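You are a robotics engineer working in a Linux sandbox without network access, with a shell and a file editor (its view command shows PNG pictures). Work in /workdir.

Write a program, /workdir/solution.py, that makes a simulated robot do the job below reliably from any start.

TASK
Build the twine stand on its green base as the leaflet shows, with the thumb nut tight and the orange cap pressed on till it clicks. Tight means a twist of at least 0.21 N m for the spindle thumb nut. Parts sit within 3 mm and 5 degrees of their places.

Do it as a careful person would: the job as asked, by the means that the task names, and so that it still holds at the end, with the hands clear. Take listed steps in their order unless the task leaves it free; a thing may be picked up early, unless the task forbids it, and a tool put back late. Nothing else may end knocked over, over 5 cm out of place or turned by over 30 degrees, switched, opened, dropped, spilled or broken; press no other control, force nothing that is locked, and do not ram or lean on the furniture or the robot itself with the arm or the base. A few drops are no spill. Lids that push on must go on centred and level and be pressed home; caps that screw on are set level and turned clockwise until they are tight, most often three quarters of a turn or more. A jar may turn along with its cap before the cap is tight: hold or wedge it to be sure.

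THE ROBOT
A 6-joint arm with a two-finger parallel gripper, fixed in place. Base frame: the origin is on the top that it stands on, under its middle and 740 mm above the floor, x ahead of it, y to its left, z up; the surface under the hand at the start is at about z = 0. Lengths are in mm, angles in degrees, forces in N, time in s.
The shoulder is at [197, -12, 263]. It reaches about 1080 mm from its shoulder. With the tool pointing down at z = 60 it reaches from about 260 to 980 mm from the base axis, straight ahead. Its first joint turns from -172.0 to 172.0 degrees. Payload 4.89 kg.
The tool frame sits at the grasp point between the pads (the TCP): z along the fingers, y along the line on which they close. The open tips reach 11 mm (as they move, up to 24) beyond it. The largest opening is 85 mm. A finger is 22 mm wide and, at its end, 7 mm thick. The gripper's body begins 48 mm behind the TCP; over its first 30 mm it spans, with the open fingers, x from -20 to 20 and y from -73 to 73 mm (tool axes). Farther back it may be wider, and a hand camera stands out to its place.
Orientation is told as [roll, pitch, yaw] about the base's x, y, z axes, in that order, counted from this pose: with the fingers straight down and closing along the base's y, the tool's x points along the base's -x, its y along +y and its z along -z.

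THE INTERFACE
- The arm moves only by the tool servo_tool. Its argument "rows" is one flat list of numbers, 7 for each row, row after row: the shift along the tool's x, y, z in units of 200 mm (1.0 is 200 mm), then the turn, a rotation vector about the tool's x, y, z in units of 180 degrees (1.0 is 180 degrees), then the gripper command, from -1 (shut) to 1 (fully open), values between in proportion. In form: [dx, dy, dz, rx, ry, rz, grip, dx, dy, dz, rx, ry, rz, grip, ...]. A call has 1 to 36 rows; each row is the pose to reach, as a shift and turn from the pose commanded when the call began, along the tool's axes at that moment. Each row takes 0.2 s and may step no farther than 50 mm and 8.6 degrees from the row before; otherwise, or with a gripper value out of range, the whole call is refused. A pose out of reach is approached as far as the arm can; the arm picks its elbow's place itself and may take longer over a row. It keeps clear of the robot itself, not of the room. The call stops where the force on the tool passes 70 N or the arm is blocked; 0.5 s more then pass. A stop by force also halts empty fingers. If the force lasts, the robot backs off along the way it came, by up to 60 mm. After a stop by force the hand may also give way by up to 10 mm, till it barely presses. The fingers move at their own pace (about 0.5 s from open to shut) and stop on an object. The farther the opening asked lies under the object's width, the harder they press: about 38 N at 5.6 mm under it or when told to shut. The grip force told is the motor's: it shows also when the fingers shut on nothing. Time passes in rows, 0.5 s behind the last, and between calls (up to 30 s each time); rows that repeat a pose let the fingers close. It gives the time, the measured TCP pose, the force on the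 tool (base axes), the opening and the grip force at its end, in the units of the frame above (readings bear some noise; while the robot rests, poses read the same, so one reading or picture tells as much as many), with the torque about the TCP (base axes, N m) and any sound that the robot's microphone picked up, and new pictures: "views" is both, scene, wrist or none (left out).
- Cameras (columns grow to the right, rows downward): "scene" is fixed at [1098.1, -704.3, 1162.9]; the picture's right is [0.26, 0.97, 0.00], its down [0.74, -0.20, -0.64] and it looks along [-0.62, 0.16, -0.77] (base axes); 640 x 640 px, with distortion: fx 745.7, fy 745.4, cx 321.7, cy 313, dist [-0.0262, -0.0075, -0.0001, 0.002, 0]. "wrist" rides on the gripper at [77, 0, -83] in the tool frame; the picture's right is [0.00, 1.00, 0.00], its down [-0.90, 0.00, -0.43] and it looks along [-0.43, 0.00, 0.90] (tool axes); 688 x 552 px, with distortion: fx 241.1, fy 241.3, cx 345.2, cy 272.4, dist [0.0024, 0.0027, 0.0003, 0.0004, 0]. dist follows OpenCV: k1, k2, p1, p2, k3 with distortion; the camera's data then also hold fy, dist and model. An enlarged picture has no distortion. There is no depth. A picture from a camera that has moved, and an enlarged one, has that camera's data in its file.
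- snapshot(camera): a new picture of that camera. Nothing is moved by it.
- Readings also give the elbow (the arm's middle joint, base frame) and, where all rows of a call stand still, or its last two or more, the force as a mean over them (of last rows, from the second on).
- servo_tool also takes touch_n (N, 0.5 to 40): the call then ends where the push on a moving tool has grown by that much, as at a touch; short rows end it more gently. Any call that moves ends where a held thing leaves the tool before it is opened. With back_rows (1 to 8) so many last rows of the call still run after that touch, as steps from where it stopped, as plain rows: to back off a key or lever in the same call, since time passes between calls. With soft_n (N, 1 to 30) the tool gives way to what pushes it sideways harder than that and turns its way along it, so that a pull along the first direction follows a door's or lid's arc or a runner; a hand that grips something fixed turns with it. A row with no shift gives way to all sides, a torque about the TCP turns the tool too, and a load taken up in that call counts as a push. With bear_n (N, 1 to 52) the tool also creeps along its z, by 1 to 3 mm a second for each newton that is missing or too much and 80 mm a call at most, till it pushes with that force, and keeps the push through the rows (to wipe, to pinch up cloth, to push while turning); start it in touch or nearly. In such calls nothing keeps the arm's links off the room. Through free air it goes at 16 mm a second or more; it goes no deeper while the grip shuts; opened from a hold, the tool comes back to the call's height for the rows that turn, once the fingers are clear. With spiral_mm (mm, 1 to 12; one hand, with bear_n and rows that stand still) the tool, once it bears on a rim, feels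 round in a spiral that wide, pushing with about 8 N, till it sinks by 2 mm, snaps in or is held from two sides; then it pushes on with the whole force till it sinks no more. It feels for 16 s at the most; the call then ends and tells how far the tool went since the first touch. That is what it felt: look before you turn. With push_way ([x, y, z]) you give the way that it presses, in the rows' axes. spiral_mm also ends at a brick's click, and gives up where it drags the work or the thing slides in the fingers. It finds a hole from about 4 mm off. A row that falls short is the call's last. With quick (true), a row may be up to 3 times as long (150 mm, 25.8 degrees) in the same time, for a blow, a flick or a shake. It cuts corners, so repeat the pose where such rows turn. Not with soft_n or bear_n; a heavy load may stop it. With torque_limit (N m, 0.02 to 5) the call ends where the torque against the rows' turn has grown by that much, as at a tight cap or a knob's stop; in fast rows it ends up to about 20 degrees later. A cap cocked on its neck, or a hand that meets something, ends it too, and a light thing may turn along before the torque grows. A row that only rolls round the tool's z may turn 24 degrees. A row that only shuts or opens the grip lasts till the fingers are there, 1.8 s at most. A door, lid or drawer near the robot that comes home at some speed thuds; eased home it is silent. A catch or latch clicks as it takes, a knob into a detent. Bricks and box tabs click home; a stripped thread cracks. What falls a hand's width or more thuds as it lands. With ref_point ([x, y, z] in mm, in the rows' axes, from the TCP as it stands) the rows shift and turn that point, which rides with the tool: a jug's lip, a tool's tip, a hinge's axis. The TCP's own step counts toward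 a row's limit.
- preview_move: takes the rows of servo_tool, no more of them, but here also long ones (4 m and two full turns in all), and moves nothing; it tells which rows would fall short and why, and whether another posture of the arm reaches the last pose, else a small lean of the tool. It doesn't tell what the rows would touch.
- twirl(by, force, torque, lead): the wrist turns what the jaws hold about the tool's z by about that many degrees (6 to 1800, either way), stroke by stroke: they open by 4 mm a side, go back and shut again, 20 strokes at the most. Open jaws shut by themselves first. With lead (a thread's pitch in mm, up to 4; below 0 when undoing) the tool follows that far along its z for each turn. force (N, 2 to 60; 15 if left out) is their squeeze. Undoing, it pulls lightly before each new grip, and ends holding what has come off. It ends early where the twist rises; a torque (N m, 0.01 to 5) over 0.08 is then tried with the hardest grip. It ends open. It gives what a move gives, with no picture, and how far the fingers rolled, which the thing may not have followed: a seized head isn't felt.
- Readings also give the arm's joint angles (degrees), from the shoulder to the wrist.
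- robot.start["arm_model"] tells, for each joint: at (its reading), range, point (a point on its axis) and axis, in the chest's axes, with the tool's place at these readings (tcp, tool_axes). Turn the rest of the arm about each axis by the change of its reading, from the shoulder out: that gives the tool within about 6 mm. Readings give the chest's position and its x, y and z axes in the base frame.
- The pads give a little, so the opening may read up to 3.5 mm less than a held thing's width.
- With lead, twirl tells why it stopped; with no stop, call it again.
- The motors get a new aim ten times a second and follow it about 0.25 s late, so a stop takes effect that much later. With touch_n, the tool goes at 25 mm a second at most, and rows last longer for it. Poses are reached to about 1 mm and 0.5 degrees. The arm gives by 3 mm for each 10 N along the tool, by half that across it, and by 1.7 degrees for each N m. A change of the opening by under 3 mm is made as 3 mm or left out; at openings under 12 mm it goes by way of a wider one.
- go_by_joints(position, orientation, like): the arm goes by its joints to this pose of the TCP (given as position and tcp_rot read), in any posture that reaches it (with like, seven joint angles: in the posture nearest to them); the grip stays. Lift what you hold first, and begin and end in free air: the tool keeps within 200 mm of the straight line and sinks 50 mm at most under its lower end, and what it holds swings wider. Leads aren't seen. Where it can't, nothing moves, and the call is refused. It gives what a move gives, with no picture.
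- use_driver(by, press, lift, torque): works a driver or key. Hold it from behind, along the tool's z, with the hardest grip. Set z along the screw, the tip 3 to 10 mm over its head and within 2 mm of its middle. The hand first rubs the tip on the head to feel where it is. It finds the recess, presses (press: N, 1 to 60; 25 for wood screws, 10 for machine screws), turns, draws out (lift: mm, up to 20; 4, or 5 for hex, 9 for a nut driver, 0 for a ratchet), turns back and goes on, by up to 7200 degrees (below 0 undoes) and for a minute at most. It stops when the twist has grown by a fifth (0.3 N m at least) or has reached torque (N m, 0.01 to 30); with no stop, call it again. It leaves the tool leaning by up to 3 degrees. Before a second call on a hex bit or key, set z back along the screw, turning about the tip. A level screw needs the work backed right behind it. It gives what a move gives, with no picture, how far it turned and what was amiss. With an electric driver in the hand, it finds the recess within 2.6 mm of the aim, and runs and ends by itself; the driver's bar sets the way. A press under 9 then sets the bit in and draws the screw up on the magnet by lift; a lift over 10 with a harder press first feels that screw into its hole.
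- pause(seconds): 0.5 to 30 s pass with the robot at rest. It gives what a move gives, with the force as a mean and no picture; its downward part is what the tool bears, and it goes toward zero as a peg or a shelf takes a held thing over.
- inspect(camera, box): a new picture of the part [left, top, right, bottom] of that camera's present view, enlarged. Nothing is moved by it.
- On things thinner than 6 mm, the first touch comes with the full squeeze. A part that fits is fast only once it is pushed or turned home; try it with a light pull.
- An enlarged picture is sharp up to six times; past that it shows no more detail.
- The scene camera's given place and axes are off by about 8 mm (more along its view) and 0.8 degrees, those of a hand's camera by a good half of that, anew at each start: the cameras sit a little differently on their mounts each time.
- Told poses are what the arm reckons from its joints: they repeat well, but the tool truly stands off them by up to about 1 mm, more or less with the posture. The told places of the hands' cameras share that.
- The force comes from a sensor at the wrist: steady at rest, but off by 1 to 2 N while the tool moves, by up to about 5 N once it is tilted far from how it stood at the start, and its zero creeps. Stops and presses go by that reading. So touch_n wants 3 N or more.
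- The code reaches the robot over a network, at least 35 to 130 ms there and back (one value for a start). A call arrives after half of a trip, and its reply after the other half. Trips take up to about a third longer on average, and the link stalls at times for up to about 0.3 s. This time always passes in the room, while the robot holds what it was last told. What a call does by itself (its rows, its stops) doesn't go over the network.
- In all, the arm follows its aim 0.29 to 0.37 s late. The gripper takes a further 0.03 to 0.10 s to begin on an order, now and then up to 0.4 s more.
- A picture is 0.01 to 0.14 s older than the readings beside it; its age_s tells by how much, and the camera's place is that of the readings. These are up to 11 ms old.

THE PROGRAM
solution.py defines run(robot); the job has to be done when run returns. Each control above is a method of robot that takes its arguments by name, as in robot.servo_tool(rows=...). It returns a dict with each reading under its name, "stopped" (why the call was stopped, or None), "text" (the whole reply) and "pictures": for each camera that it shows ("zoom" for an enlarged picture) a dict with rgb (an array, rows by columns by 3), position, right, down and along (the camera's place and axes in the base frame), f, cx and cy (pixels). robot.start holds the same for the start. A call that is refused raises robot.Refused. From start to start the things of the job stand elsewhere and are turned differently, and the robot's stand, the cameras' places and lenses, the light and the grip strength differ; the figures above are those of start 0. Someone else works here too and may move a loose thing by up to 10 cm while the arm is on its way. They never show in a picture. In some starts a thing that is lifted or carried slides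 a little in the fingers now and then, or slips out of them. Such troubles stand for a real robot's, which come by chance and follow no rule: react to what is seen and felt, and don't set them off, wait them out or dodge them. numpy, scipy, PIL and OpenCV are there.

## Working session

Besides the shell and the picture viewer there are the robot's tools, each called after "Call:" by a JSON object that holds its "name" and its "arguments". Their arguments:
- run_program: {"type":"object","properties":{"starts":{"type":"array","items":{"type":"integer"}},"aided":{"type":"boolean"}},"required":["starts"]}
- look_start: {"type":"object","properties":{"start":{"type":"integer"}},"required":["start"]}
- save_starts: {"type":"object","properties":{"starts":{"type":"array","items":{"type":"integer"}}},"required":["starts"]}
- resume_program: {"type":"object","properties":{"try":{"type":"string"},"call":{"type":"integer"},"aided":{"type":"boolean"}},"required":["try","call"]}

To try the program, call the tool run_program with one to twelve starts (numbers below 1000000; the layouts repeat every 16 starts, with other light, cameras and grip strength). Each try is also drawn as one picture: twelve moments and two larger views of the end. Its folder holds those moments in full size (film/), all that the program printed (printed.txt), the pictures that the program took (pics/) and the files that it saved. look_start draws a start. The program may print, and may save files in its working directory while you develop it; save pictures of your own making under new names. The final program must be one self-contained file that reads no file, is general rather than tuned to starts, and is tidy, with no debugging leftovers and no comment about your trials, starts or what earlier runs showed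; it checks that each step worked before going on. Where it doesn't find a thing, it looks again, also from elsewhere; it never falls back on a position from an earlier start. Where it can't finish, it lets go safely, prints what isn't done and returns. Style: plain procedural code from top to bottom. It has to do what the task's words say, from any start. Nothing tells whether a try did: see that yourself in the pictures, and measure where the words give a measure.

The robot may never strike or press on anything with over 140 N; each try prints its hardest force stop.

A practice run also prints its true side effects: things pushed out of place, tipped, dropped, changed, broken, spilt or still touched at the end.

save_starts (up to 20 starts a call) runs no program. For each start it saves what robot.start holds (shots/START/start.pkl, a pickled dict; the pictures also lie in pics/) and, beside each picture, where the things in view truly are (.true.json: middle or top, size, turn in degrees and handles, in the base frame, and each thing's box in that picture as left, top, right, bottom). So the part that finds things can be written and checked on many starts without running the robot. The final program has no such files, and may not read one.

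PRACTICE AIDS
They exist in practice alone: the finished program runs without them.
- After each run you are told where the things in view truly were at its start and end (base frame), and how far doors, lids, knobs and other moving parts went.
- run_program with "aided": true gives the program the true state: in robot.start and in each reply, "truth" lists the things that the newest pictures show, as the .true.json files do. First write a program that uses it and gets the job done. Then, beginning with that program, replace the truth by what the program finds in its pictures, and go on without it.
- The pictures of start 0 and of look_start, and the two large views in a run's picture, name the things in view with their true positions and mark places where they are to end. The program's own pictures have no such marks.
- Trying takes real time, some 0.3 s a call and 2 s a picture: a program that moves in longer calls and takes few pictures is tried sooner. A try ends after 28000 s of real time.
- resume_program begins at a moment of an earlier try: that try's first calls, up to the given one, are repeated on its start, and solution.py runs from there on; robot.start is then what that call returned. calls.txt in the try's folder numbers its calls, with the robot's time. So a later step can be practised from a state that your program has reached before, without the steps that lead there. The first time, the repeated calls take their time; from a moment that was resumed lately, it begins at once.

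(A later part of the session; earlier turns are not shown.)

Call:
{"name": "run_program", "arguments": {"starts": [300,301,302,303,304,305,306,307,308,309,310,311]}}

```text
start 300: the program ran to its end; ended at 744 s after 384 calls; force stops 0; side effects: none; picture: runs/035_start300/film.png
truly, at the start (base frame, mm): spool carrier middle [858.0, -352.0, 11.0], turned -165.0 degrees; twine spool middle [729.0, -51.0, 37.0], turned 96.0 degrees; centring cone middle [451.0, -65.0, 13.0], turned 9.0 degrees; square guide post middle [735.0, -336.0, 61.0], turned 161.0 degrees; guide pulley middle [543.0, -62.0, 7.0], turned -39.0 degrees; drag weight middle [467.0, -212.0, 6.0], turned 174.0 degrees; spindle thumb nut middle [424.0, -42.0, 8.0], turned 125.0 degrees; post cap middle [855.0, -236.0, 9.0], turned 135.0 degrees; large round battery middle [316.0, -338.0, 31.0], turned -180.0 degrees; battery leaflet middle [145.0, -527.0, 133.0], turned -180.0 degrees; medium round battery middle [382.0, -298.0, 25.0], turned -130.0 degrees; large round battery middle [316.0, -263.0, 31.0], turned 155.0 degrees; battery case lid middle [144.0, -343.0, 43.0], turned -180.0 degrees; medium round battery middle [382.0, -223.0, 25.0], turned -155.0 degrees; large round battery middle [316.0, -188.0, 31.0], turned 130.0 degrees; twine stand leaflet middle [716.0, -520.0, 133.0], turned -179.0 degrees
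truly, at the end (base frame, mm): spool carrier middle [704.0, -187.0, 25.0], turned -165.0 degrees; twine spool middle [704.0, -187.0, 61.0], turned 6.0 degrees; centring cone middle [704.0, -187.0, 98.0], turned -16.0 degrees; square guide post middle [602.0, -188.0, 69.0], turned 90.0 degrees; guide pulley middle [602.0, -187.0, 96.0], turned 21.0 degrees; drag weight middle [602.0, -188.0, 109.0], turned -111.0 degrees; spindle thumb nut middle [704.0, -187.0, 118.0], turned 46.0 degrees; post cap middle [602.0, -188.0, 124.0], turned 59.0 degrees; drilled beech block middle [688.0, -319.0, 13.0], turned 161.0 degrees; medium round battery middle [382.0, -223.0, 25.0], turned -155.0 degrees; medium round battery middle [382.0, -298.0, 25.0], turned -130.0 degrees; large round battery middle [316.0, -188.0, 31.0], turned 130.0 degrees; large round battery middle [316.0, -263.0, 31.0], turned 155.0 degrees; twine stand leaflet middle [716.0, -520.0, 133.0], turned -179.0 degrees; large round battery middle [316.0, -338.0, 31.0], turned -180.0 degrees
The twine stand is built.

start 301: the program ran to its end; ended at 818 s after 410 calls; force stops 0; side effects: none; picture: runs/035_start301/film.png
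truly, at the start (base frame, mm): spool carrier middle [851.0, -309.0, 11.0], turned 37.0 degrees; twine spool middle [814.0, -100.0, 37.0], turned 176.0 degrees; centring cone middle [671.0, -190.0, 26.0], turned 80.0 degrees; square guide post middle [621.0, -318.0, 61.0], turned 161.0 degrees; guide pulley middle [478.0, -183.0, 7.0], turned 125.0 degrees; drag weight middle [599.0, -59.0, 6.0], turned -125.0 degrees; spindle thumb nut middle [466.0, -414.0, 8.0], turned -146.0 degrees; post cap middle [921.0, -274.0, 9.0], turned 172.0 degrees
truly, at the end (base frame, mm): spool carrier middle [705.0, -188.0, 25.0], turned 93.0 degrees; twine spool middle [705.0, -188.0, 61.0], turned 89.0 degrees; centring cone middle [705.0, -188.0, 98.0], turned 5.0 degrees; square guide post middle [603.0, -188.0, 69.0], turned 90.0 degrees; guide pulley middle [603.0, -188.0, 96.0], turned -174.0 degrees; drag weight middle [603.0, -189.0, 109.0], turned 143.0 degrees; spindle thumb nut middle [705.0, -188.0, 118.0], turned -76.0 degrees; post cap middle [603.0, -188.0, 124.0], turned 158.0 degrees; drilled beech block middle [573.0, -301.0, 13.0], turned 161.0 degrees; medium round battery middle [383.0, -223.0, 25.0], turned -155.0 degrees; medium round battery middle [383.0, -298.0, 25.0], turned -130.0 degrees; large round battery middle [317.0, -188.0, 31.0], turned 130.0 degrees; large round battery middle [317.0, -263.0, 31.0], turned 155.0 degrees; twine stand leaflet middle [745.0, -512.0, 133.0], turned -178.0 degrees; large round battery middle [317.0, -338.0, 31.0], turned -180.0 degrees
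The twine stand is built.

start 302: the program ran to its end; ended at 1014 s after 553 calls; force stops 0; side effects: none; picture: runs/035_start302/film.png
truly, at the start (base frame, mm): spool carrier middle [917.0, -279.0, 11.0], turned -27.0 degrees; twine spool middle [897.0, -107.0, 37.0], turned -159.0 degrees; centring cone middle [677.0, -91.0, 12.0], turned 63.0 degrees; square guide post middle [817.0, -341.0, 61.0], turned 157.0 degrees; guide pulley middle [588.0, -48.0, 7.0], turned 169.0 degrees; drag weight middle [491.0, -241.0, 6.0], turned 61.0 degrees; spindle thumb nut middle [513.0, -36.0, 8.0], turned -108.0 degrees; post cap middle [650.0, -344.0, 9.0], turned -123.0 degrees
truly, at the end (base frame, mm): spool carrier middle [704.0, -187.0, 24.0], turned -11.0 degrees; twine spool middle [704.0, -187.0, 61.0], turned -42.0 degrees; centring cone middle [704.0, -187.0, 98.0], turned 61.0 degrees; square guide post middle [602.0, -188.0, 69.0], turned -180.0 degrees; guide pulley middle [602.0, -187.0, 96.0], turned -133.0 degrees; drag weight middle [603.0, -187.0, 109.0], turned 106.0 degrees; spindle thumb nut middle [704.0, -188.0, 118.0], turned 113.0 degrees; post cap middle [602.0, -188.0, 124.0], turned -169.0 degrees; medium round battery middle [382.0, -223.0, 25.0], turned -155.0 degrees; drilled beech block middle [771.0, -321.0, 13.0], turned 157.0 degrees; medium round battery middle [382.0, -298.0, 25.0], turned -130.0 degrees; large round battery middle [316.0, -188.0, 31.0], turned 130.0 degrees; twine stand leaflet middle [668.0, -506.0, 133.0], turned 180.0 degrees; large round battery middle [316.0, -263.0, 31.0], turned 155.0 degrees; large round battery middle [316.0, -338.0, 31.0], turned -180.0 degrees
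the carrier is no longer where it was
the spool slipped out of the fingers
the nut slipped out of the fingers
the nut slipped out of the fingers
the post slipped out of the fingers
the post has to be stood up and gripped anew
The twine stand is built.

start 303: the program ran to its end; ended at 754 s after 382 calls; force stops 0; side effects: none; picture: runs/035_start303/film.png
truly, at the start (base frame, mm): spool carrier middle [618.0, -15.0, 11.0], turned 34.0 degrees; twine spool middle [763.0, -263.0, 37.0], turned -66.0 degrees; centring cone middle [381.0, -106.0, 12.0], turned 176.0 degrees; square guide post middle [586.0, -322.0, 61.0], turned 179.0 degrees; guide pulley middle [674.0, -295.0, 7.0], turned -58.0 degrees; drag weight middle [497.0, -71.0, 6.0], turned -105.0 degrees; spindle thumb nut middle [340.0, -399.0, 8.0], turned -159.0 degrees; post cap middle [722.0, -100.0, 9.0], turned -15.0 degrees; medium round battery middle [333.0, -298.0, 25.0], turned -130.0 degrees; large round battery middle [267.0, -338.0, 31.0], turned -180.0 degrees; large round battery middle [267.0, -263.0, 31.0], turned 155.0 degrees; drilled beech block middle [536.0, -321.0, 13.0], turned 179.0 degrees; medium round battery middle [333.0, -223.0, 25.0], turned -155.0 degrees; twine stand leaflet middle [653.0, -473.0, 133.0], turned -180.0 degrees; large round battery middle [267.0, -188.0, 31.0], turned 130.0 degrees; battery leaflet middle [95.0, -526.0, 133.0], turned 180.0 degrees
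truly, at the end (base frame, mm): spool carrier middle [655.0, -187.0, 25.0], turned -25.0 degrees; twine spool middle [655.0, -187.0, 61.0], turned 24.0 degrees; centring cone middle [655.0, -187.0, 99.0], turned 132.0 degrees; square guide post middle [553.0, -188.0, 69.0], turned 90.0 degrees; guide pulley middle [553.0, -188.0, 96.0], turned -104.0 degrees; drag weight middle [553.0, -188.0, 109.0], turned -120.0 degrees; spindle thumb nut middle [655.0, -188.0, 118.0], turned -91.0 degrees; post cap middle [553.0, -188.0, 124.0], turned 0.0 degrees; drilled beech block middle [536.0, -321.0, 13.0], turned 179.0 degrees; medium round battery middle [333.0, -223.0, 25.0], turned -155.0 degrees; medium round battery middle [333.0, -298.0, 25.0], turned -130.0 degrees; twine stand leaflet middle [653.0, -473.0, 133.0], turned -180.0 degrees; large round battery middle [267.0, -188.0, 31.0], turned 130.0 degrees; large round battery middle [267.0, -263.0, 31.0], turned 155.0 degrees; large round battery middle [267.0, -338.0, 31.0], turned -180.0 degrees
The twine stand is built.

start 304: the program ran to its end; ended at 779 s after 384 calls; force stops 0; side effects: none; picture: runs/035_start304/film.png
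truly, at the start (base frame, mm): spool carrier middle [250.0, -877.0, 11.0], turned -90.0 degrees; twine spool middle [455.0, -621.0, 37.0], turned 56.0 degrees; centring cone middle [123.0, -373.0, 12.0], turned 177.0 degrees; square guide post middle [173.0, -663.0, 61.0], turned 137.0 degrees; guide pulley middle [375.0, -493.0, 7.0], turned 119.0 degrees; drag weight middle [164.0, -531.0, 6.0], turned -128.0 degrees; spindle thumb nut middle [348.0, -333.0, 8.0], turned 30.0 degrees; post cap middle [240.0, -375.0, 9.0], turned -166.0 degrees; medium round battery middle [42.0, -358.0, 25.0], turned 160.0 degrees; drilled beech block middle [136.0, -629.0, 13.0], turned 137.0 degrees; medium round battery middle [-11.0, -411.0, 25.0], turned -175.0 degrees; large round battery middle [21.0, -286.0, 31.0], turned 85.0 degrees; twine stand leaflet middle [12.0, -724.0, 133.0], turned 133.0 degrees; large round battery middle [-33.0, -339.0, 31.0], turned 110.0 degrees; large round battery middle [-86.0, -392.0, 31.0], turned 135.0 degrees
truly, at the end (base frame, mm): spool carrier middle [294.0, -561.0, 24.0], turned -87.0 degrees; twine spool middle [294.0, -561.0, 61.0], turned -35.0 degrees; centring cone middle [295.0, -561.0, 98.0], turned -124.0 degrees; square guide post middle [223.0, -489.0, 69.0], turned 135.0 degrees; guide pulley middle [223.0, -489.0, 96.0], turned 74.0 degrees; drag weight middle [223.0, -489.0, 109.0], turned 81.0 degrees; spindle thumb nut middle [295.0, -561.0, 118.0], turned 68.0 degrees; post cap middle [223.0, -489.0, 124.0], turned 119.0 degrees; drilled beech block middle [136.0, -629.0, 13.0], turned 137.0 degrees; medium round battery middle [42.0, -358.0, 25.0], turned 160.0 degrees; medium round battery middle [-11.0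, -411.0, 25.0], turned -175.0 degrees; twine stand leaflet middle [12.0, -724.0, 133.0], turned 133.0 degrees; large round battery middle [21.0, -286.0, 31.0], turned 85.0 degrees; large round battery middle [-33.0, -339.0, 31.0], turned 110.0 degrees; large round battery middle [-86.0, -392.0, 31.0], turned 135.0 degrees
The twine stand is built.

start 305: the program ran to its end; ended at 783 s after 382 calls; force stops 0; side effects: none; picture: runs/035_start305/film.png
truly, at the start (base frame, mm): spool carrier middle [739.0, -58.0, 11.0], turned -54.0 degrees; twine spool middle [834.0, -51.0, 37.0], turned -89.0 degrees; centring cone middle [571.0, -106.0, 12.0], turned -46.0 degrees; square guide post middle [715.0, -328.0, 61.0], turned -180.0 degrees; guide pulley middle [549.0, -240.0, 7.0], turned -49.0 degrees; drag weight middle [850.0, -192.0, 6.0], turned -118.0 degrees; spindle thumb nut middle [619.0, -102.0, 8.0], turned 56.0 degrees; post cap middle [928.0, -279.0, 9.0], turned 131.0 degrees; medium round battery middle [383.0, -223.0, 25.0], turned -155.0 degrees; large round battery middle [317.0, -188.0, 31.0], turned 130.0 degrees; medium round battery middle [383.0, -298.0, 25.0], turned -130.0 degrees; large round battery middle [317.0, -263.0, 31.0], turned 155.0 degrees; large round battery middle [317.0, -338.0, 31.0], turned -180.0 degrees; drilled beech block middle [665.0, -328.0, 13.0], turned -180.0 degrees
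truly, at the end (base frame, mm): spool carrier middle [705.0, -188.0, 24.0], turned -108.0 degrees; twine spool middle [705.0, -188.0, 61.0], turned -178.0 degrees; centring cone middle [705.0, -187.0, 98.0], turned -136.0 degrees; square guide post middle [603.0, -188.0, 69.0], turned 90.0 degrees; guide pulley middle [603.0, -188.0, 96.0], turned -65.0 degrees; drag weight middle [603.0, -188.0, 109.0], turned -102.0 degrees; spindle thumb nut middle [705.0, -188.0, 118.0], turned -38.0 degrees; post cap middle [603.0, -188.0, 124.0], turned -139.0 degrees; drilled beech block middle [665.0, -328.0, 13.0], turned 180.0 degrees; medium round battery middle [383.0, -223.0, 25.0], turned -155.0 degrees; medium round battery middle [383.0, -298.0, 25.0], turned -130.0 degrees; large round battery middle [317.0, -188.0, 31.0], turned 130.0 degrees; large round battery middle [317.0, -263.0, 31.0], turned 155.0 degrees; twine stand leaflet middle [684.0, -512.0, 133.0], turned 178.0 degrees; large round battery middle [317.0, -338.0, 31.0], turned -180.0 degrees
The twine stand is built.

start 306: the program ran to its end; ended at 804 s after 383 calls; force stops 0; side effects: none; picture: runs/035_start306/film.png
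truly, at the start (base frame, mm): spool carrier middle [554.0, -128.0, 11.0], turned -108.0 degrees; twine spool middle [797.0, -231.0, 37.0], turned -102.0 degrees; centring cone middle [750.0, -427.0, 12.0], turned 101.0 degrees; square guide post middle [623.0, -429.0, 61.0], turned 177.0 degrees; guide pulley middle [349.0, -170.0, 7.0], turned -7.0 degrees; drag weight middle [711.0, -331.0, 6.0], turned -21.0 degrees; spindle thumb nut middle [352.0, -359.0, 8.0], turned -119.0 degrees; post cap middle [570.0, -343.0, 9.0], turned 166.0 degrees; battery leaflet middle [45.0, -577.0, 133.0], turned 180.0 degrees; large round battery middle [217.0, -388.0, 31.0], turned -180.0 degrees; medium round battery middle [283.0, -348.0, 25.0], turned -130.0 degrees; twine stand leaflet middle [565.0, -577.0, 133.0], turned 180.0 degrees; large round battery middle [217.0, -313.0, 31.0], turned 155.0 degrees; battery case lid middle [45.0, -393.0, 43.0], turned 180.0 degrees; medium round battery middle [283.0, -273.0, 25.0], turned -155.0 degrees; large round battery middle [217.0, -238.0, 31.0], turned 130.0 degrees
truly, at the end (base frame, mm): spool carrier middle [605.0, -238.0, 24.0], turned -168.0 degrees; twine spool middle [606.0, -238.0, 61.0], turned 167.0 degrees; centring cone middle [605.0, -238.0, 98.0], turned 43.0 degrees; square guide post middle [503.0, -238.0, 69.0], turned -90.0 degrees; guide pulley middle [503.0, -238.0, 96.0], turned -22.0 degrees; drag weight middle [504.0, -238.0, 109.0], turned -22.0 degrees; spindle thumb nut middle [605.0, -238.0, 118.0], turned -153.0 degrees; post cap middle [503.0, -238.0, 124.0], turned 135.0 degrees; drilled beech block middle [573.0, -426.0, 13.0], turned 177.0 degrees; medium round battery middle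 [283.0, -273.0, 25.0], turned -155.0 degrees; medium round battery middle [283.0, -348.0, 25.0], turned -130.0 degrees; large round battery middle [217.0, -238.0, 31.0], turned 130.0 degrees; large round battery middle [217.0, -313.0, 31.0], turned 155.0 degrees; twine stand leaflet middle [565.0, -577.0, 133.0], turned 180.0 degrees; large round battery middle [217.0, -388.0, 31.0], turned -180.0 degrees
The twine stand is built.

start 307: the program ran to its end; ended at 791 s after 399 calls; force stops 0; side effects: none; picture: runs/035_start307/film.png
truly, at the start (base frame, mm): spool carrier middle [782.0, 9.0, 11.0], turned 67.0 degrees; twine spool middle [689.0, -34.0, 37.0], turned 146.0 degrees; centring cone middle [925.0, -303.0, 12.0], turned -25.0 degrees; square guide post middle [686.0, -294.0, 61.0], turned 173.0 degrees; guide pulley middle [414.0, -430.0, 7.0], turned -86.0 degrees; drag weight middle [784.0, -339.0, 6.0], turned 127.0 degrees; spindle thumb nut middle [451.0, -174.0, 8.0], turned 16.0 degrees; post cap middle [456.0, -245.0, 9.0], turned 142.0 degrees; large round battery middle [317.0, -338.0, 31.0], turned -180.0 degrees; medium round battery middle [383.0, -298.0, 25.0], turned -130.0 degrees; large round battery middle [317.0, -263.0, 31.0], turned 155.0 degrees; medium round battery middle [383.0, -223.0, 25.0], turned -155.0 degrees; large round battery middle [317.0, -188.0, 31.0], turned 130.0 degrees; battery case lid middle [145.0, -343.0, 43.0], turned 180.0 degrees; battery leaflet middle [145.0, -527.0, 133.0], turned 180.0 degrees; drilled beech block middle [637.0, -287.0, 13.0], turned 173.0 degrees
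truly, at the end (base frame, mm): spool carrier middle [705.0, -188.0, 24.0], turned 4.0 degrees; twine spool middle [706.0, -188.0, 61.0], turned 56.0 degrees; centring cone middle [706.0, -188.0, 98.0], turned 20.0 degrees; square guide post middle [603.0, -188.0, 69.0], turned -180.0 degrees; guide pulley middle [603.0, -188.0, 96.0], turned -86.0 degrees; drag weight middle [603.0, -188.0, 109.0], turned -141.0 degrees; spindle thumb nut middle [705.0, -188.0, 118.0], turned -77.0 degrees; post cap middle [603.0, -188.0, 124.0], turned -128.0 degrees; drilled beech block middle [637.0, -287.0, 13.0], turned 173.0 degrees; medium round battery middle [383.0, -223.0, 25.0], turned -155.0 degrees; medium round battery middle [383.0, -298.0, 25.0], turned -130.0 degrees; twine stand leaflet middle [715.0, -485.0, 133.0], turned 179.0 degrees; large round battery middle [317.0, -188.0, 31.0], turned 130.0 degrees; large round battery middle [317.0, -263.0, 31.0], turned 155.0 degrees; large round battery middle [317.0, -338.0, 31.0], turned -180.0 degrees
the spool is no longer where it was
The twine stand is built.

start 308: the program ran to its end; ended at 787 s after 399 calls; force stops 0; side effects: none; picture: runs/035_start308/film.png
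truly, at the start (base frame, mm): spool carrier middle [307.0, -747.0, 11.0], turned 49.0 degrees; twine spool middle [493.0, -659.0, 37.0], turned -5.0 degrees; centring cone middle [249.0, -794.0, 12.0], turned -140.0 degrees; square guide post middle [195.0, -695.0, 61.0], turned 127.0 degrees; guide pulley middle [384.0, -511.0, 7.0], turned 139.0 degrees; drag weight middle [259.0, -388.0, 6.0], turned -95.0 degrees; spindle thumb nut middle [383.0, -654.0, 8.0], turned 34.0 degrees; post cap middle [60.0, -450.0, 9.0], turned 44.0 degrees; twine stand leaflet middle [27.0, -772.0, 133.0], turned 135.0 degrees; drilled beech block middle [165.0, -656.0, 13.0], turned 127.0 degrees; medium round battery middle [-10.0, -411.0, 25.0], turned -175.0 degrees; medium round battery middle [43.0, -358.0, 25.0], turned 160.0 degrees; large round battery middle [-85.0, -392.0, 31.0], turned 135.0 degrees; large round battery middle [-32.0, -339.0, 31.0], turned 110.0 degrees; large round battery middle [21.0, -286.0, 31.0], turned 85.0 degrees
truly, at the end (base frame, mm): spool carrier middle [295.0, -560.0, 25.0], turned -22.0 degrees; twine spool middle [295.0, -560.0, 61.0], turned -95.0 degrees; centring cone middle [295.0, -560.0, 98.0], turned -141.0 degrees; square guide post middle [223.0, -488.0, 69.0], turned 135.0 degrees; guide pulley middle [223.0, -488.0, 96.0], turned 108.0 degrees; drag weight middle [223.0, -488.0, 109.0], turned -171.0 degrees; spindle thumb nut middle [295.0, -561.0, 118.0], turned 16.0 degrees; post cap middle [223.0, -488.0, 124.0], turned 104.0 degrees; drilled beech block middle [165.0, -656.0, 13.0], turned 127.0 degrees; medium round battery middle [43.0, -358.0, 25.0], turned 160.0 degrees; medium round battery middle [-10.0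, -411.0, 25.0], turned -175.0 degrees; large round battery middle [21.0, -286.0, 31.0], turned 85.0 degrees; large round battery middle [-32.0, -339.0, 31.0], turned 110.0 degrees; twine stand leaflet middle [27.0, -772.0, 133.0], turned 135.0 degrees; large round battery middle [-85.0, -392.0, 31.0], turned 135.0 degrees
the carrier is no longer where it was
The twine stand is built.

start 309: the program ran to its end; ended at 921 s after 491 calls; force stops 0; side effects: none; picture: runs/035_start309/film.png
truly, at the start (base frame, mm): spool carrier middle [865.0, -341.0, 11.0], turned -15.0 degrees; twine spool middle [882.0, -251.0, 37.0], turned -53.0 degrees; centring cone middle [465.0, -357.0, 12.0], turned 59.0 degrees; square guide post middle [712.0, -329.0, 61.0], turned 166.0 degrees; guide pulley middle [507.0, -349.0, 7.0], turned 122.0 degrees; drag weight middle [528.0, -244.0, 6.0], turned -3.0 degrees; spindle thumb nut middle [512.0, -293.0, 8.0], turned -102.0 degrees; post cap middle [934.0, -181.0, 9.0], turned 85.0 degrees; battery leaflet middle [145.0, -527.0, 133.0], turned 180.0 degrees; large round battery middle [317.0, -338.0, 31.0], turned -180.0 degrees; battery case lid middle [145.0, -343.0, 43.0], turned 180.0 degrees; large round battery middle [317.0, -263.0, 31.0], turned 155.0 degrees; medium round battery middle [383.0, -298.0, 25.0], turned -130.0 degrees; medium round battery middle [383.0, -223.0, 25.0], turned -155.0 degrees; large round battery middle [317.0, -188.0, 31.0], turned 130.0 degrees; twine stand leaflet middle [591.0, -514.0, 133.0], turned 178.0 degrees
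truly, at the end (base frame, mm): spool carrier middle [706.0, -188.0, 24.0], turned 16.0 degrees; twine spool middle [706.0, -189.0, 61.0], turned -149.0 degrees; centring cone middle [705.0, -188.0, 98.0], turned 14.0 degrees; square guide post middle [603.0, -188.0, 69.0], turned 180.0 degrees; guide pulley middle [603.0, -188.0, 96.0], turned -178.0 degrees; drag weight middle [603.0, -187.0, 109.0], turned 74.0 degrees; spindle thumb nut middle [705.0, -188.0, 118.0], turned -123.0 degrees; post cap middle [603.0, -188.0, 124.0], turned 71.0 degrees; drilled beech block middle [663.0, -317.0, 13.0], turned 166.0 degrees; medium round battery middle [383.0, -223.0, 25.0], turned -155.0 degrees; medium round battery middle [383.0, -298.0, 25.0], turned -130.0 degrees; large round battery middle [317.0, -188.0, 31.0], turned 130.0 degrees; twine stand leaflet middle [591.0, -514.0, 133.0], turned 178.0 degrees; large round battery middle [317.0, -263.0, 31.0], turned 155.0 degrees; large round battery middle [317.0, -338.0, 31.0], turned -180.0 degrees
the carrier slipped out of the fingers
the carrier has to be stood up and gripped anew
the carrier slipped out of the fingers
the carrier has to be stood up and gripped anew
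The twine stand is built.

start 310: the program ran to its end; ended at 782 s after 383 calls; force stops 0; side effects: none; picture: runs/035_start310/film.png
truly, at the start (base frame, mm): spool carrier middle [832.0, -58.0, 11.0], turned 127.0 degrees; twine spool middle [875.0, -231.0, 37.0], turned -138.0 degrees; centring cone middle [606.0, -261.0, 13.0], turned 92.0 degrees; square guide post middle [714.0, -327.0, 61.0], turned -180.0 degrees; guide pulley middle [443.0, -180.0, 7.0], turned 41.0 degrees; drag weight middle [522.0, -256.0, 6.0], turned -160.0 degrees; spindle thumb nut middle [657.0, -42.0, 8.0], turned -126.0 degrees; post cap middle [780.0, -345.0, 9.0], turned -165.0 degrees
truly, at the end (base frame, mm): spool carrier middle [704.0, -187.0, 25.0], turned 70.0 degrees; twine spool middle [705.0, -187.0, 61.0], turned 132.0 degrees; centring cone middle [705.0, -187.0, 98.0], turned 120.0 degrees; square guide post middle [602.0, -188.0, 69.0], turned -180.0 degrees; guide pulley middle [603.0, -188.0, 96.0], turned 102.0 degrees; drag weight middle [603.0, -187.0, 109.0], turned -130.0 degrees; spindle thumb nut middle [704.0, -187.0, 118.0], turned -64.0 degrees; post cap middle [602.0, -188.0, 124.0], turned 150.0 degrees; drilled beech block middle [664.0, -328.0, 13.0], turned -180.0 degrees; medium round battery middle [382.0, -223.0, 25.0], turned -155.0 degrees; medium round battery middle [382.0, -298.0, 25.0], turned -130.0 degrees; large round battery middle [316.0, -188.0, 31.0], turned 130.0 degrees; large round battery middle [316.0, -263.0, 31.0], turned 155.0 degrees; twine stand leaflet middle [723.0, -516.0, 133.0], turned 178.0 degrees; large round battery middle [316.0, -338.0, 31.0], turned -180.0 degrees
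The twine stand is built.

start 311: the program ran to its end; ended at 762 s after 387 calls; force stops 0; side effects: none; picture: runs/035_start311/film.png
truly, at the start (base frame, mm): spool carrier middle [633.0, 67.0, 11.0], turned 26.0 degrees; twine spool middle [698.0, -42.0, 37.0], turned -89.0 degrees; centring cone middle [619.0, 180.0, 12.0], turned -74.0 degrees; square guide post middle [819.0, 195.0, 61.0], turned -10.0 degrees; guide pulley middle [970.0, -119.0, 7.0], turned 95.0 degrees; drag weight middle [888.0, -106.0, 6.0], turned -159.0 degrees; spindle thumb nut middle [986.0, 106.0, 8.0], turned -35.0 degrees; post cap middle [715.0, 126.0, 9.0], turned 64.0 degrees
truly, at the end (base frame, mm): spool carrier middle [844.0, 38.0, 24.0], turned -34.0 degrees; twine spool middle [844.0, 38.0, 61.0], turned -14.0 degrees; centring cone middle [844.0, 38.0, 98.0], turned -164.0 degrees; square guide post middle [947.0, 38.0, 69.0], turned 0.0 degrees; guide pulley middle [946.0, 38.0, 96.0], turned 123.0 degrees; drag weight middle [947.0, 38.0, 109.0], turned -176.0 degrees; spindle thumb nut middle [845.0, 38.0, 118.0], turned 178.0 degrees; post cap middle [947.0, 38.0, 124.0], turned 94.0 degrees; drilled beech block middle [868.0, 186.0, 13.0], turned -10.0 degrees; medium round battery middle [1167.0, 73.0, 25.0], turned 25.0 degrees; medium round battery middle [1167.0, 148.0, 25.0], turned 50.0 degrees; twine stand leaflet middle [933.0, 358.0, 133.0], turned 3.0 degrees; large round battery middle [1233.0, 38.0, 31.0], turned -50.0 degrees; large round battery middle [1233.0, 113.0, 31.0], turned -25.0 degrees; large round battery middle [1233.0, 188.0, 31.0], turned 0.0 degrees
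The twine stand is built.
```

```bash
cd /workdir && python3 - <<'EOF'
import cv2,numpy as np,glob
T=[]
for s in (302,309):
    z=sorted(glob.glob('runs/035_start%d/pics/*_zoom.png'%s))
    calls=[l.split() for l in open('runs/035_start%d/calls.txt'%s)]
    n=sum(1 for c in calls[:max(i for i,c in enumerate(calls) if c[-1]=='twirl')] if c[-1]=='inspect')
    for f in z[n],z[n+1],z[-2],z[-1]:
        im=cv2.resize(cv2.imread(f),(360,290),interpolation=cv2.INTER_AREA); im=np.clip(im*1.5,0,255).astype('u1')
        cv2.putText(im,'%d %s'%(s,f[-12:-9]),(3,14),0,.5,(0,255,255),1); T.append(im)
cv2.imwrite('dev/m.png',np.vstack([np.hstack(T[:4]),np.hstack(T[4:])]))
EOF
```

```text
(no output)
```

View /workdir/dev/m.png

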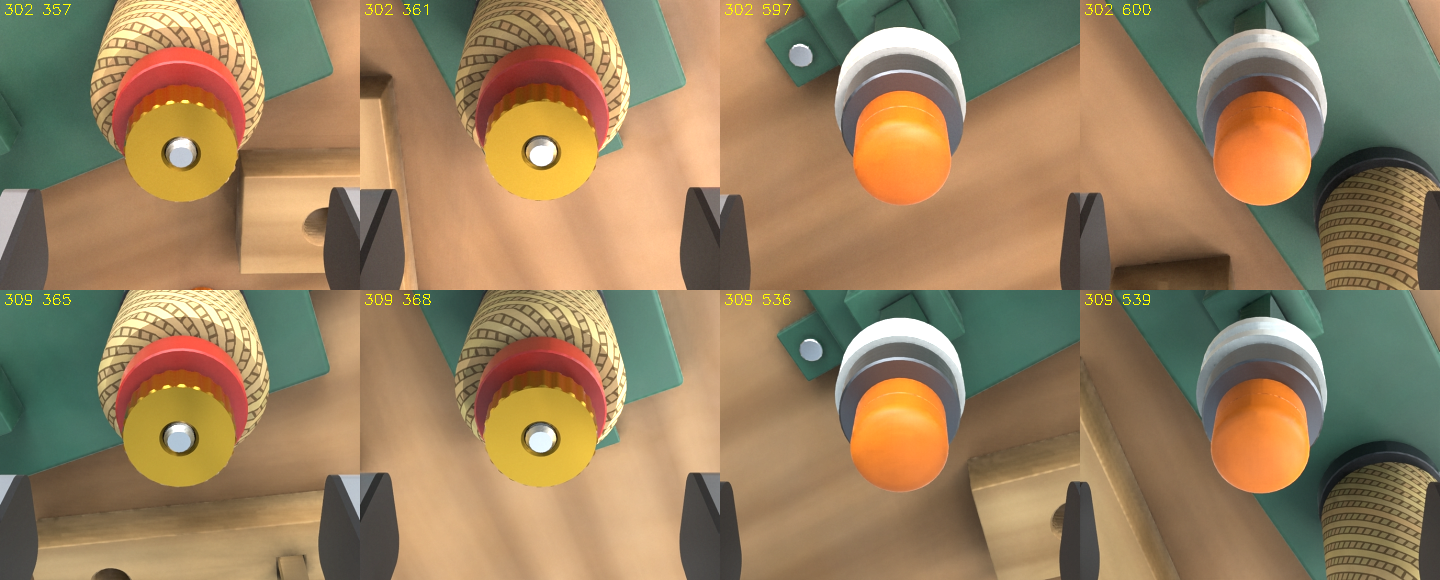

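Call:
{"name": "run_program", "arguments": {"starts": [312,313,314,315,328,329,330,331]}}

```text
start 312: the program ran to its end; ended at 742 s after 382 calls; force stops 0; side effects: none; picture: runs/036_start312/film.png
truly, at the start (base frame, mm): spool carrier middle [876.0, -190.0, 11.0], turned -118.0 degrees; twine spool middle [644.0, -66.0, 37.0], turned 88.0 degrees; centring cone middle [485.0, -111.0, 12.0], turned -89.0 degrees; square guide post middle [729.0, -325.0, 61.0], turned -179.0 degrees; guide pulley middle [509.0, -275.0, 7.0], turned -72.0 degrees; drag weight middle [458.0, -185.0, 6.0], turned 97.0 degrees; spindle thumb nut middle [511.0, -14.0, 8.0], turned -19.0 degrees; post cap middle [654.0, -261.0, 9.0], turned -7.0 degrees; medium round battery middle [383.0, -223.0, 25.0], turned -155.0 degrees; large round battery middle [317.0, -188.0, 31.0], turned 130.0 degrees; medium round battery middle [383.0, -298.0, 25.0], turned -130.0 degrees; large round battery middle [317.0, -263.0, 31.0], turned 155.0 degrees; large round battery middle [317.0, -338.0, 31.0], turned -180.0 degrees; drilled beech block middle [679.0, -326.0, 13.0], turned -179.0 degrees; twine stand leaflet middle [603.0, -483.0, 133.0], turned -179.0 degrees
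truly, at the end (base frame, mm): spool carrier middle [705.0, -188.0, 24.0], turned -175.0 degrees; twine spool middle [705.0, -188.0, 61.0], turned 27.0 degrees; centring cone middle [705.0, -188.0, 98.0], turned 1.0 degrees; square guide post middle [603.0, -188.0, 69.0], turned 90.0 degrees; guide pulley middle [603.0, -188.0, 96.0], turned -12.0 degrees; drag weight middle [603.0, -188.0, 109.0], turned 174.0 degrees; spindle thumb nut middle [705.0, -188.0, 118.0], turned -128.0 degrees; post cap middle [603.0, -188.0, 124.0], turned -112.0 degrees; drilled beech block middle [679.0, -326.0, 13.0], turned -179.0 degrees; medium round battery middle [383.0, -223.0, 25.0], turned -155.0 degrees; medium round battery middle [383.0, -298.0, 25.0], turned -130.0 degrees; twine stand leaflet middle [603.0, -483.0, 133.0], turned -179.0 degrees; large round battery middle [317.0, -188.0, 31.0], turned 130.0 degrees; large round battery middle [317.0, -263.0, 31.0], turned 155.0 degrees; large round battery middle [317.0, -338.0, 31.0], turned -180.0 degrees
The twine stand is built.

start 313: the program ran to its end; ended at 746 s after 382 calls; force stops 0; side effects: none; picture: runs/036_start313/film.png
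truly, at the start (base frame, mm): spool carrier middle [858.0, -293.0, 11.0], turned 31.0 degrees; twine spool middle [876.0, -101.0, 37.0], turned 120.0 degrees; centring cone middle [760.0, -255.0, 13.0], turned -161.0 degrees; square guide post middle [628.0, -299.0, 61.0], turned -179.0 degrees; guide pulley middle [762.0, -110.0, 7.0], turned -15.0 degrees; drag weight middle [401.0, -359.0, 6.0], turned 78.0 degrees; spindle thumb nut middle [578.0, -362.0, 8.0], turned 174.0 degrees; post cap middle [899.0, -195.0, 9.0], turned -62.0 degrees
truly, at the end (base frame, mm): spool carrier middle [705.0, -188.0, 24.0], turned -28.0 degrees; twine spool middle [705.0, -188.0, 61.0], turned 30.0 degrees; centring cone middle [705.0, -188.0, 98.0], turned -165.0 degrees; square guide post middle [602.0, -187.0, 69.0], turned 180.0 degrees; guide pulley middle [603.0, -187.0, 96.0], turned 15.0 degrees; drag weight middle [602.0, -187.0, 109.0], turned 76.0 degrees; spindle thumb nut middle [704.0, -187.0, 118.0], turned 61.0 degrees; post cap middle [602.0, -187.0, 124.0], turned -2.0 degrees; drilled beech block middle [577.0, -300.0, 13.0], turned -179.0 degrees; medium round battery middle [382.0, -223.0, 25.0], turned -155.0 degrees; medium round battery middle [382.0, -298.0, 25.0], turned -130.0 degrees; large round battery middle [316.0, -188.0, 31.0], turned 130.0 degrees; large round battery middle [316.0, -263.0, 31.0], turned 155.0 degrees; twine stand leaflet middle [665.0, -526.0, 133.0], turned -180.0 degrees; large round battery middle [316.0, -338.0, 31.0], turned -180.0 degrees
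The twine stand is built.

start 314: the program ran to its end; ended at 791 s after 409 calls; force stops 0; side effects: none; picture: runs/036_start314/film.png
truly, at the start (base frame, mm): spool carrier middle [820.0, -70.0, 11.0], turned 174.0 degrees; twine spool middle [852.0, -324.0, 37.0], turned -29.0 degrees; centring cone middle [734.0, -223.0, 26.0], turned -37.0 degrees; square guide post middle [706.0, -322.0, 61.0], turned 177.0 degrees; guide pulley middle [529.0, -288.0, 7.0], turned 66.0 degrees; drag weight middle [597.0, -253.0, 6.0], turned -97.0 degrees; spindle thumb nut middle [487.0, -219.0, 8.0], turned 107.0 degrees; post cap middle [722.0, -391.0, 9.0], turned 176.0 degrees; large round battery middle [317.0, -338.0, 31.0], turned -180.0 degrees; large round battery middle [317.0, -263.0, 31.0], turned 155.0 degrees; battery case lid middle [145.0, -343.0, 43.0], turned 180.0 degrees; medium round battery middle [383.0, -298.0, 25.0], turned -130.0 degrees; battery leaflet middle [145.0, -527.0, 133.0], turned 180.0 degrees; large round battery middle [317.0, -188.0, 31.0], turned 130.0 degrees; medium round battery middle [383.0, -223.0, 25.0], turned -155.0 degrees; battery case middle [145.0, -188.0, 17.0], turned -180.0 degrees
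truly, at the end (base frame, mm): spool carrier middle [705.0, -189.0, 25.0], turned 138.0 degrees; twine spool middle [705.0, -189.0, 61.0], turned 60.0 degrees; centring cone middle [705.0, -189.0, 98.0], turned -121.0 degrees; square guide post middle [603.0, -188.0, 69.0], turned 90.0 degrees; guide pulley middle [603.0, -188.0, 96.0], turned 127.0 degrees; drag weight middle [603.0, -188.0, 109.0], turned -38.0 degrees; spindle thumb nut middle [705.0, -188.0, 118.0], turned 160.0 degrees; post cap middle [603.0, -188.0, 124.0], turned -94.0 degrees; drilled beech block middle [656.0, -320.0, 13.0], turned 177.0 degrees; medium round battery middle [383.0, -223.0, 25.0], turned -155.0 degrees; medium round battery middle [383.0, -298.0, 25.0], turned -130.0 degrees; large round battery middle [317.0, -188.0, 31.0], turned 130.0 degrees; large round battery middle [317.0, -263.0, 31.0], turned 155.0 degrees; twine stand leaflet middle [665.0, -527.0, 133.0], turned 180.0 degrees; large round battery middle [317.0, -338.0, 31.0], turned -180.0 degrees
The twine stand is built.

start 315: the program ran to its end; ended at 786 s after 404 calls; force stops 0; side effects: none; picture: runs/036_start315/film.png
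truly, at the start (base frame, mm): spool carrier middle [901.0, -322.0, 11.0], turned -62.0 degrees; twine spool middle [593.0, -98.0, 37.0], turned -17.0 degrees; centring cone middle [969.0, -28.0, 13.0], turned -36.0 degrees; square guide post middle [855.0, -67.0, 61.0], turned -3.0 degrees; guide pulley middle [685.0, -355.0, 7.0], turned 92.0 degrees; drag weight middle [746.0, -102.0, 6.0], turned 32.0 degrees; spindle thumb nut middle [923.0, -145.0, 8.0], turned 80.0 degrees; post cap middle [634.0, -351.0, 9.0], turned -83.0 degrees; clothes basket middle [315.0, 88.0, 43.0], turned 0.0 degrees; folded red t-shirt middle [184.0, -265.0, 50.0], turned 0.0 degrees
truly, at the end (base frame, mm): spool carrier middle [796.0, -212.0, 25.0], turned 25.0 degrees; twine spool middle [796.0, -212.0, 61.0], turned -92.0 degrees; centring cone middle [795.0, -212.0, 98.0], turned -122.0 degrees; square guide post middle [897.0, -212.0, 69.0], turned 0.0 degrees; guide pulley middle [898.0, -212.0, 96.0], turned 152.0 degrees; drag weight middle [897.0, -212.0, 109.0], turned -28.0 degrees; spindle thumb nut middle [795.0, -212.0, 118.0], turned -90.0 degrees; post cap middle [897.0, -212.0, 124.0], turned -23.0 degrees; drilled beech block middle [905.0, -69.0, 13.0], turned -3.0 degrees; medium round battery middle [1117.0, -177.0, 25.0], turned 25.0 degrees; medium round battery middle [1117.0, -102.0, 25.0], turned 50.0 degrees; twine stand leaflet middle [854.0, 114.0, 133.0], turned 1.0 degrees; large round battery middle [1183.0, -137.0, 31.0], turned -25.0 degrees; large round battery middle [1183.0, -62.0, 31.0], turned 0.0 degrees
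the nut is no longer where it was
The twine stand is built.

start 328: the program ran to its end; ended at 738 s after 381 calls; force stops 0; side effects: none; picture: runs/036_start328/film.png
truly, at the start (base frame, mm): spool carrier middle [875.0, -189.0, 11.0], turned -118.0 degrees; twine spool middle [643.0, -66.0, 37.0], turned 88.0 degrees; centring cone middle [484.0, -111.0, 12.0], turned -89.0 degrees; square guide post middle [729.0, -325.0, 61.0], turned -179.0 degrees; guide pulley middle [508.0, -275.0, 7.0], turned -72.0 degrees; drag weight middle [457.0, -185.0, 6.0], turned 97.0 degrees; spindle thumb nut middle [510.0, -14.0, 8.0], turned -19.0 degrees; post cap middle [653.0, -261.0, 9.0], turned -7.0 degrees; large round battery middle [316.0, -188.0, 31.0], turned 130.0 degrees; medium round battery middle [382.0, -223.0, 25.0], turned -155.0 degrees
truly, at the end (base frame, mm): spool carrier middle [705.0, -188.0, 24.0], turned -175.0 degrees; twine spool middle [705.0, -188.0, 61.0], turned 28.0 degrees; centring cone middle [704.0, -187.0, 98.0], turned 2.0 degrees; square guide post middle [602.0, -188.0, 69.0], turned 90.0 degrees; guide pulley middle [602.0, -188.0, 96.0], turned -13.0 degrees; drag weight middle [602.0, -188.0, 109.0], turned 99.0 degrees; spindle thumb nut middle [704.0, -188.0, 118.0], turned -128.0 degrees; post cap middle [602.0, -188.0, 125.0], turned -112.0 degrees; drilled beech block middle [679.0, -326.0, 13.0], turned -179.0 degrees; medium round battery middle [382.0, -223.0, 25.0], turned -155.0 degrees; medium round battery middle [382.0, -298.0, 25.0], turned -130.0 degrees; twine stand leaflet middle [602.0, -482.0, 133.0], turned -179.0 degrees; large round battery middle [316.0, -188.0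, 31.0], turned 130.0 degrees; large round battery middle [316.0, -263.0, 31.0], turned 155.0 degrees; large round battery middle [316.0, -338.0, 31.0], turned -180.0 degrees
The twine stand is built.

start 329: the program ran to its end; ended at 805 s after 405 calls; force stops 0; side effects: none; picture: runs/036_start329/film.png
truly, at the start (base frame, mm): spool carrier middle [859.0, -294.0, 11.0], turned 30.0 degrees; twine spool middle [877.0, -101.0, 37.0], turned 120.0 degrees; centring cone middle [761.0, -256.0, 13.0], turned -161.0 degrees; square guide post middle [629.0, -299.0, 61.0], turned -179.0 degrees; guide pulley middle [763.0, -111.0, 7.0], turned -15.0 degrees; drag weight middle [401.0, -359.0, 6.0], turned 78.0 degrees; spindle thumb nut middle [579.0, -362.0, 8.0], turned 174.0 degrees; post cap middle [899.0, -195.0, 9.0], turned -62.0 degrees; medium round battery middle [383.0, -223.0, 25.0], turned -155.0 degrees; large round battery middle [317.0, -188.0, 31.0], turned 130.0 degrees; large round battery middle [317.0, -263.0, 31.0], turned 155.0 degrees; medium round battery middle [383.0, -298.0, 25.0], turned -130.0 degrees; large round battery middle [317.0, -338.0, 31.0], turned -180.0 degrees; drilled beech block middle [579.0, -300.0, 13.0], turned -179.0 degrees
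truly, at the end (base frame, mm): spool carrier middle [705.0, -188.0, 25.0], turned -77.0 degrees; twine spool middle [705.0, -188.0, 61.0], turned 29.0 degrees; centring cone middle [705.0, -188.0, 98.0], turned 14.0 degrees; square guide post middle [603.0, -188.0, 69.0], turned -180.0 degrees; guide pulley middle [603.0, -188.0, 96.0], turned 15.0 degrees; drag weight middle [603.0, -188.0, 109.0], turned 77.0 degrees; spindle thumb nut middle [705.0, -188.0, 118.0], turned 66.0 degrees; post cap middle [603.0, -188.0, 125.0], turned -2.0 degrees; drilled beech block middle [579.0, -300.0, 13.0], turned -179.0 degrees; medium round battery middle [383.0, -223.0, 25.0], turned -155.0 degrees; medium round battery middle [383.0, -298.0, 25.0], turned -130.0 degrees; large round battery middle [317.0, -188.0, 31.0], turned 130.0 degrees; large round battery middle [317.0, -263.0, 31.0], turned 155.0 degrees; twine stand leaflet middle [665.0, -527.0, 133.0], turned 180.0 degrees; large round battery middle [317.0, -338.0, 31.0], turned -180.0 degrees
the carrier is no longer where it was
The twine stand is built.

start 330: the program ran to its end; ended at 821 s after 411 calls; force stops 0; side effects: none; picture: runs/036_start330/film.png
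truly, at the start (base frame, mm): spool carrier middle [820.0, -70.0, 11.0], turned 174.0 degrees; twine spool middle [852.0, -324.0, 37.0], turned -29.0 degrees; centring cone middle [734.0, -223.0, 26.0], turned -37.0 degrees; square guide post middle [706.0, -322.0, 61.0], turned 177.0 degrees; guide pulley middle [529.0, -288.0, 7.0], turned 66.0 degrees; drag weight middle [597.0, -253.0, 6.0], turned -97.0 degrees; spindle thumb nut middle [487.0, -219.0, 8.0], turned 107.0 degrees; post cap middle [722.0, -391.0, 9.0], turned 176.0 degrees; large round battery middle [317.0, -338.0, 31.0], turned -180.0 degrees; medium round battery middle [383.0, -298.0, 25.0], turned -130.0 degrees; large round battery middle [317.0, -263.0, 31.0], turned 155.0 degrees; battery leaflet middle [145.0, -527.0, 133.0], turned 180.0 degrees; medium round battery middle [383.0, -223.0, 25.0], turned -155.0 degrees; battery case lid middle [145.0, -343.0, 43.0], turned 180.0 degrees; large round battery middle [317.0, -188.0, 31.0], turned 130.0 degrees; twine stand leaflet middle [665.0, -527.0, 133.0], turned 180.0 degrees
truly, at the end (base frame, mm): spool carrier middle [705.0, -188.0, 25.0], turned 141.0 degrees; twine spool middle [705.0, -188.0, 61.0], turned 61.0 degrees; centring cone middle [705.0, -187.0, 98.0], turned -61.0 degrees; square guide post middle [603.0, -188.0, 69.0], turned 180.0 degrees; guide pulley middle [603.0, -188.0, 96.0], turned 45.0 degrees; drag weight middle [603.0, -188.0, 109.0], turned -45.0 degrees; spindle thumb nut middle [705.0, -188.0, 118.0], turned 102.0 degrees; post cap middle [603.0, -188.0, 124.0], turned -97.0 degrees; drilled beech block middle [656.0, -320.0, 13.0], turned 177.0 degrees; medium round battery middle [383.0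, -223.0, 25.0], turned -155.0 degrees; medium round battery middle [383.0, -298.0, 25.0], turned -130.0 degrees; large round battery middle [317.0, -188.0, 31.0], turned 130.0 degrees; large round battery middle [317.0, -263.0, 31.0], turned 155.0 degrees; twine stand leaflet middle [665.0, -527.0, 133.0], turned 180.0 degrees; large round battery middle [317.0, -338.0, 31.0], turned -180.0 degrees
The twine stand is built.

start 331: the program ran to its end; ended at 781 s after 385 calls; force stops 0; side effects: none; picture: runs/036_start331/film.png
truly, at the start (base frame, mm): spool carrier middle [901.0, -322.0, 11.0], turned -62.0 degrees; twine spool middle [593.0, -98.0, 37.0], turned -17.0 degrees; centring cone middle [969.0, -28.0, 13.0], turned -36.0 degrees; square guide post middle [855.0, -67.0, 61.0], turned -3.0 degrees; guide pulley middle [685.0, -355.0, 7.0], turned 92.0 degrees; drag weight middle [746.0, -102.0, 6.0], turned 32.0 degrees; spindle thumb nut middle [923.0, -145.0, 8.0], turned 80.0 degrees; post cap middle [634.0, -351.0, 9.0], turned -83.0 degrees; clothes basket middle [315.0, 88.0, 43.0], turned 0.0 degrees; folded red t-shirt middle [184.0, -265.0, 50.0], turned 0.0 degrees
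truly, at the end (base frame, mm): spool carrier middle [795.0, -212.0, 25.0], turned 25.0 degrees; twine spool middle [795.0, -212.0, 61.0], turned -92.0 degrees; centring cone middle [795.0, -212.0, 98.0], turned 150.0 degrees; square guide post middle [897.0, -212.0, 69.0], turned -90.0 degrees; guide pulley middle [897.0, -212.0, 96.0], turned 136.0 degrees; drag weight middle [896.0, -212.0, 109.0], turned -43.0 degrees; spindle thumb nut middle [795.0, -212.0, 118.0], turned 120.0 degrees; post cap middle [897.0, -212.0, 124.0], turned -9.0 degrees; drilled beech block middle [905.0, -69.0, 13.0], turned -3.0 degrees; medium round battery middle [1117.0, -177.0, 25.0], turned 25.0 degrees; medium round battery middle [1117.0, -102.0, 25.0], turned 50.0 degrees; large round battery middle [1183.0, -212.0, 31.0], turned -50.0 degrees; twine stand leaflet middle [854.0, 114.0, 133.0], turned 1.0 degrees; large round battery middle [1183.0, -137.0, 31.0], turned -25.0 degrees; large round battery middle [1183.0, -62.0, 31.0], turned 0.0 degrees
The twine stand is built.
```

```bash
cd /workdir && cmp solution.py runs/036_start331/solution.py && cmp solution.py runs/035_start300/solution.py && echo same; grep -n -i -E "truth|open\(|pickle|debug|imwrite|start [0-9]|TODO" solution.py; cat runs/03[56]_*/printed.txt | sort | uniq -c
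```

```text
same
     20 The twine stand is built.
      2 the carrier has to be stood up and gripped anew
      3 the carrier is no longer where it was
      2 the carrier slipped out of the fingers
      1 the nut is no longer where it was
      2 the nut slipped out of the fingers
      1 the post has to be stood up and gripped anew
      1 the post slipped out of the fingers
      1 the spool is no longer where it was
      1 the spool slipped out of the fingers
```

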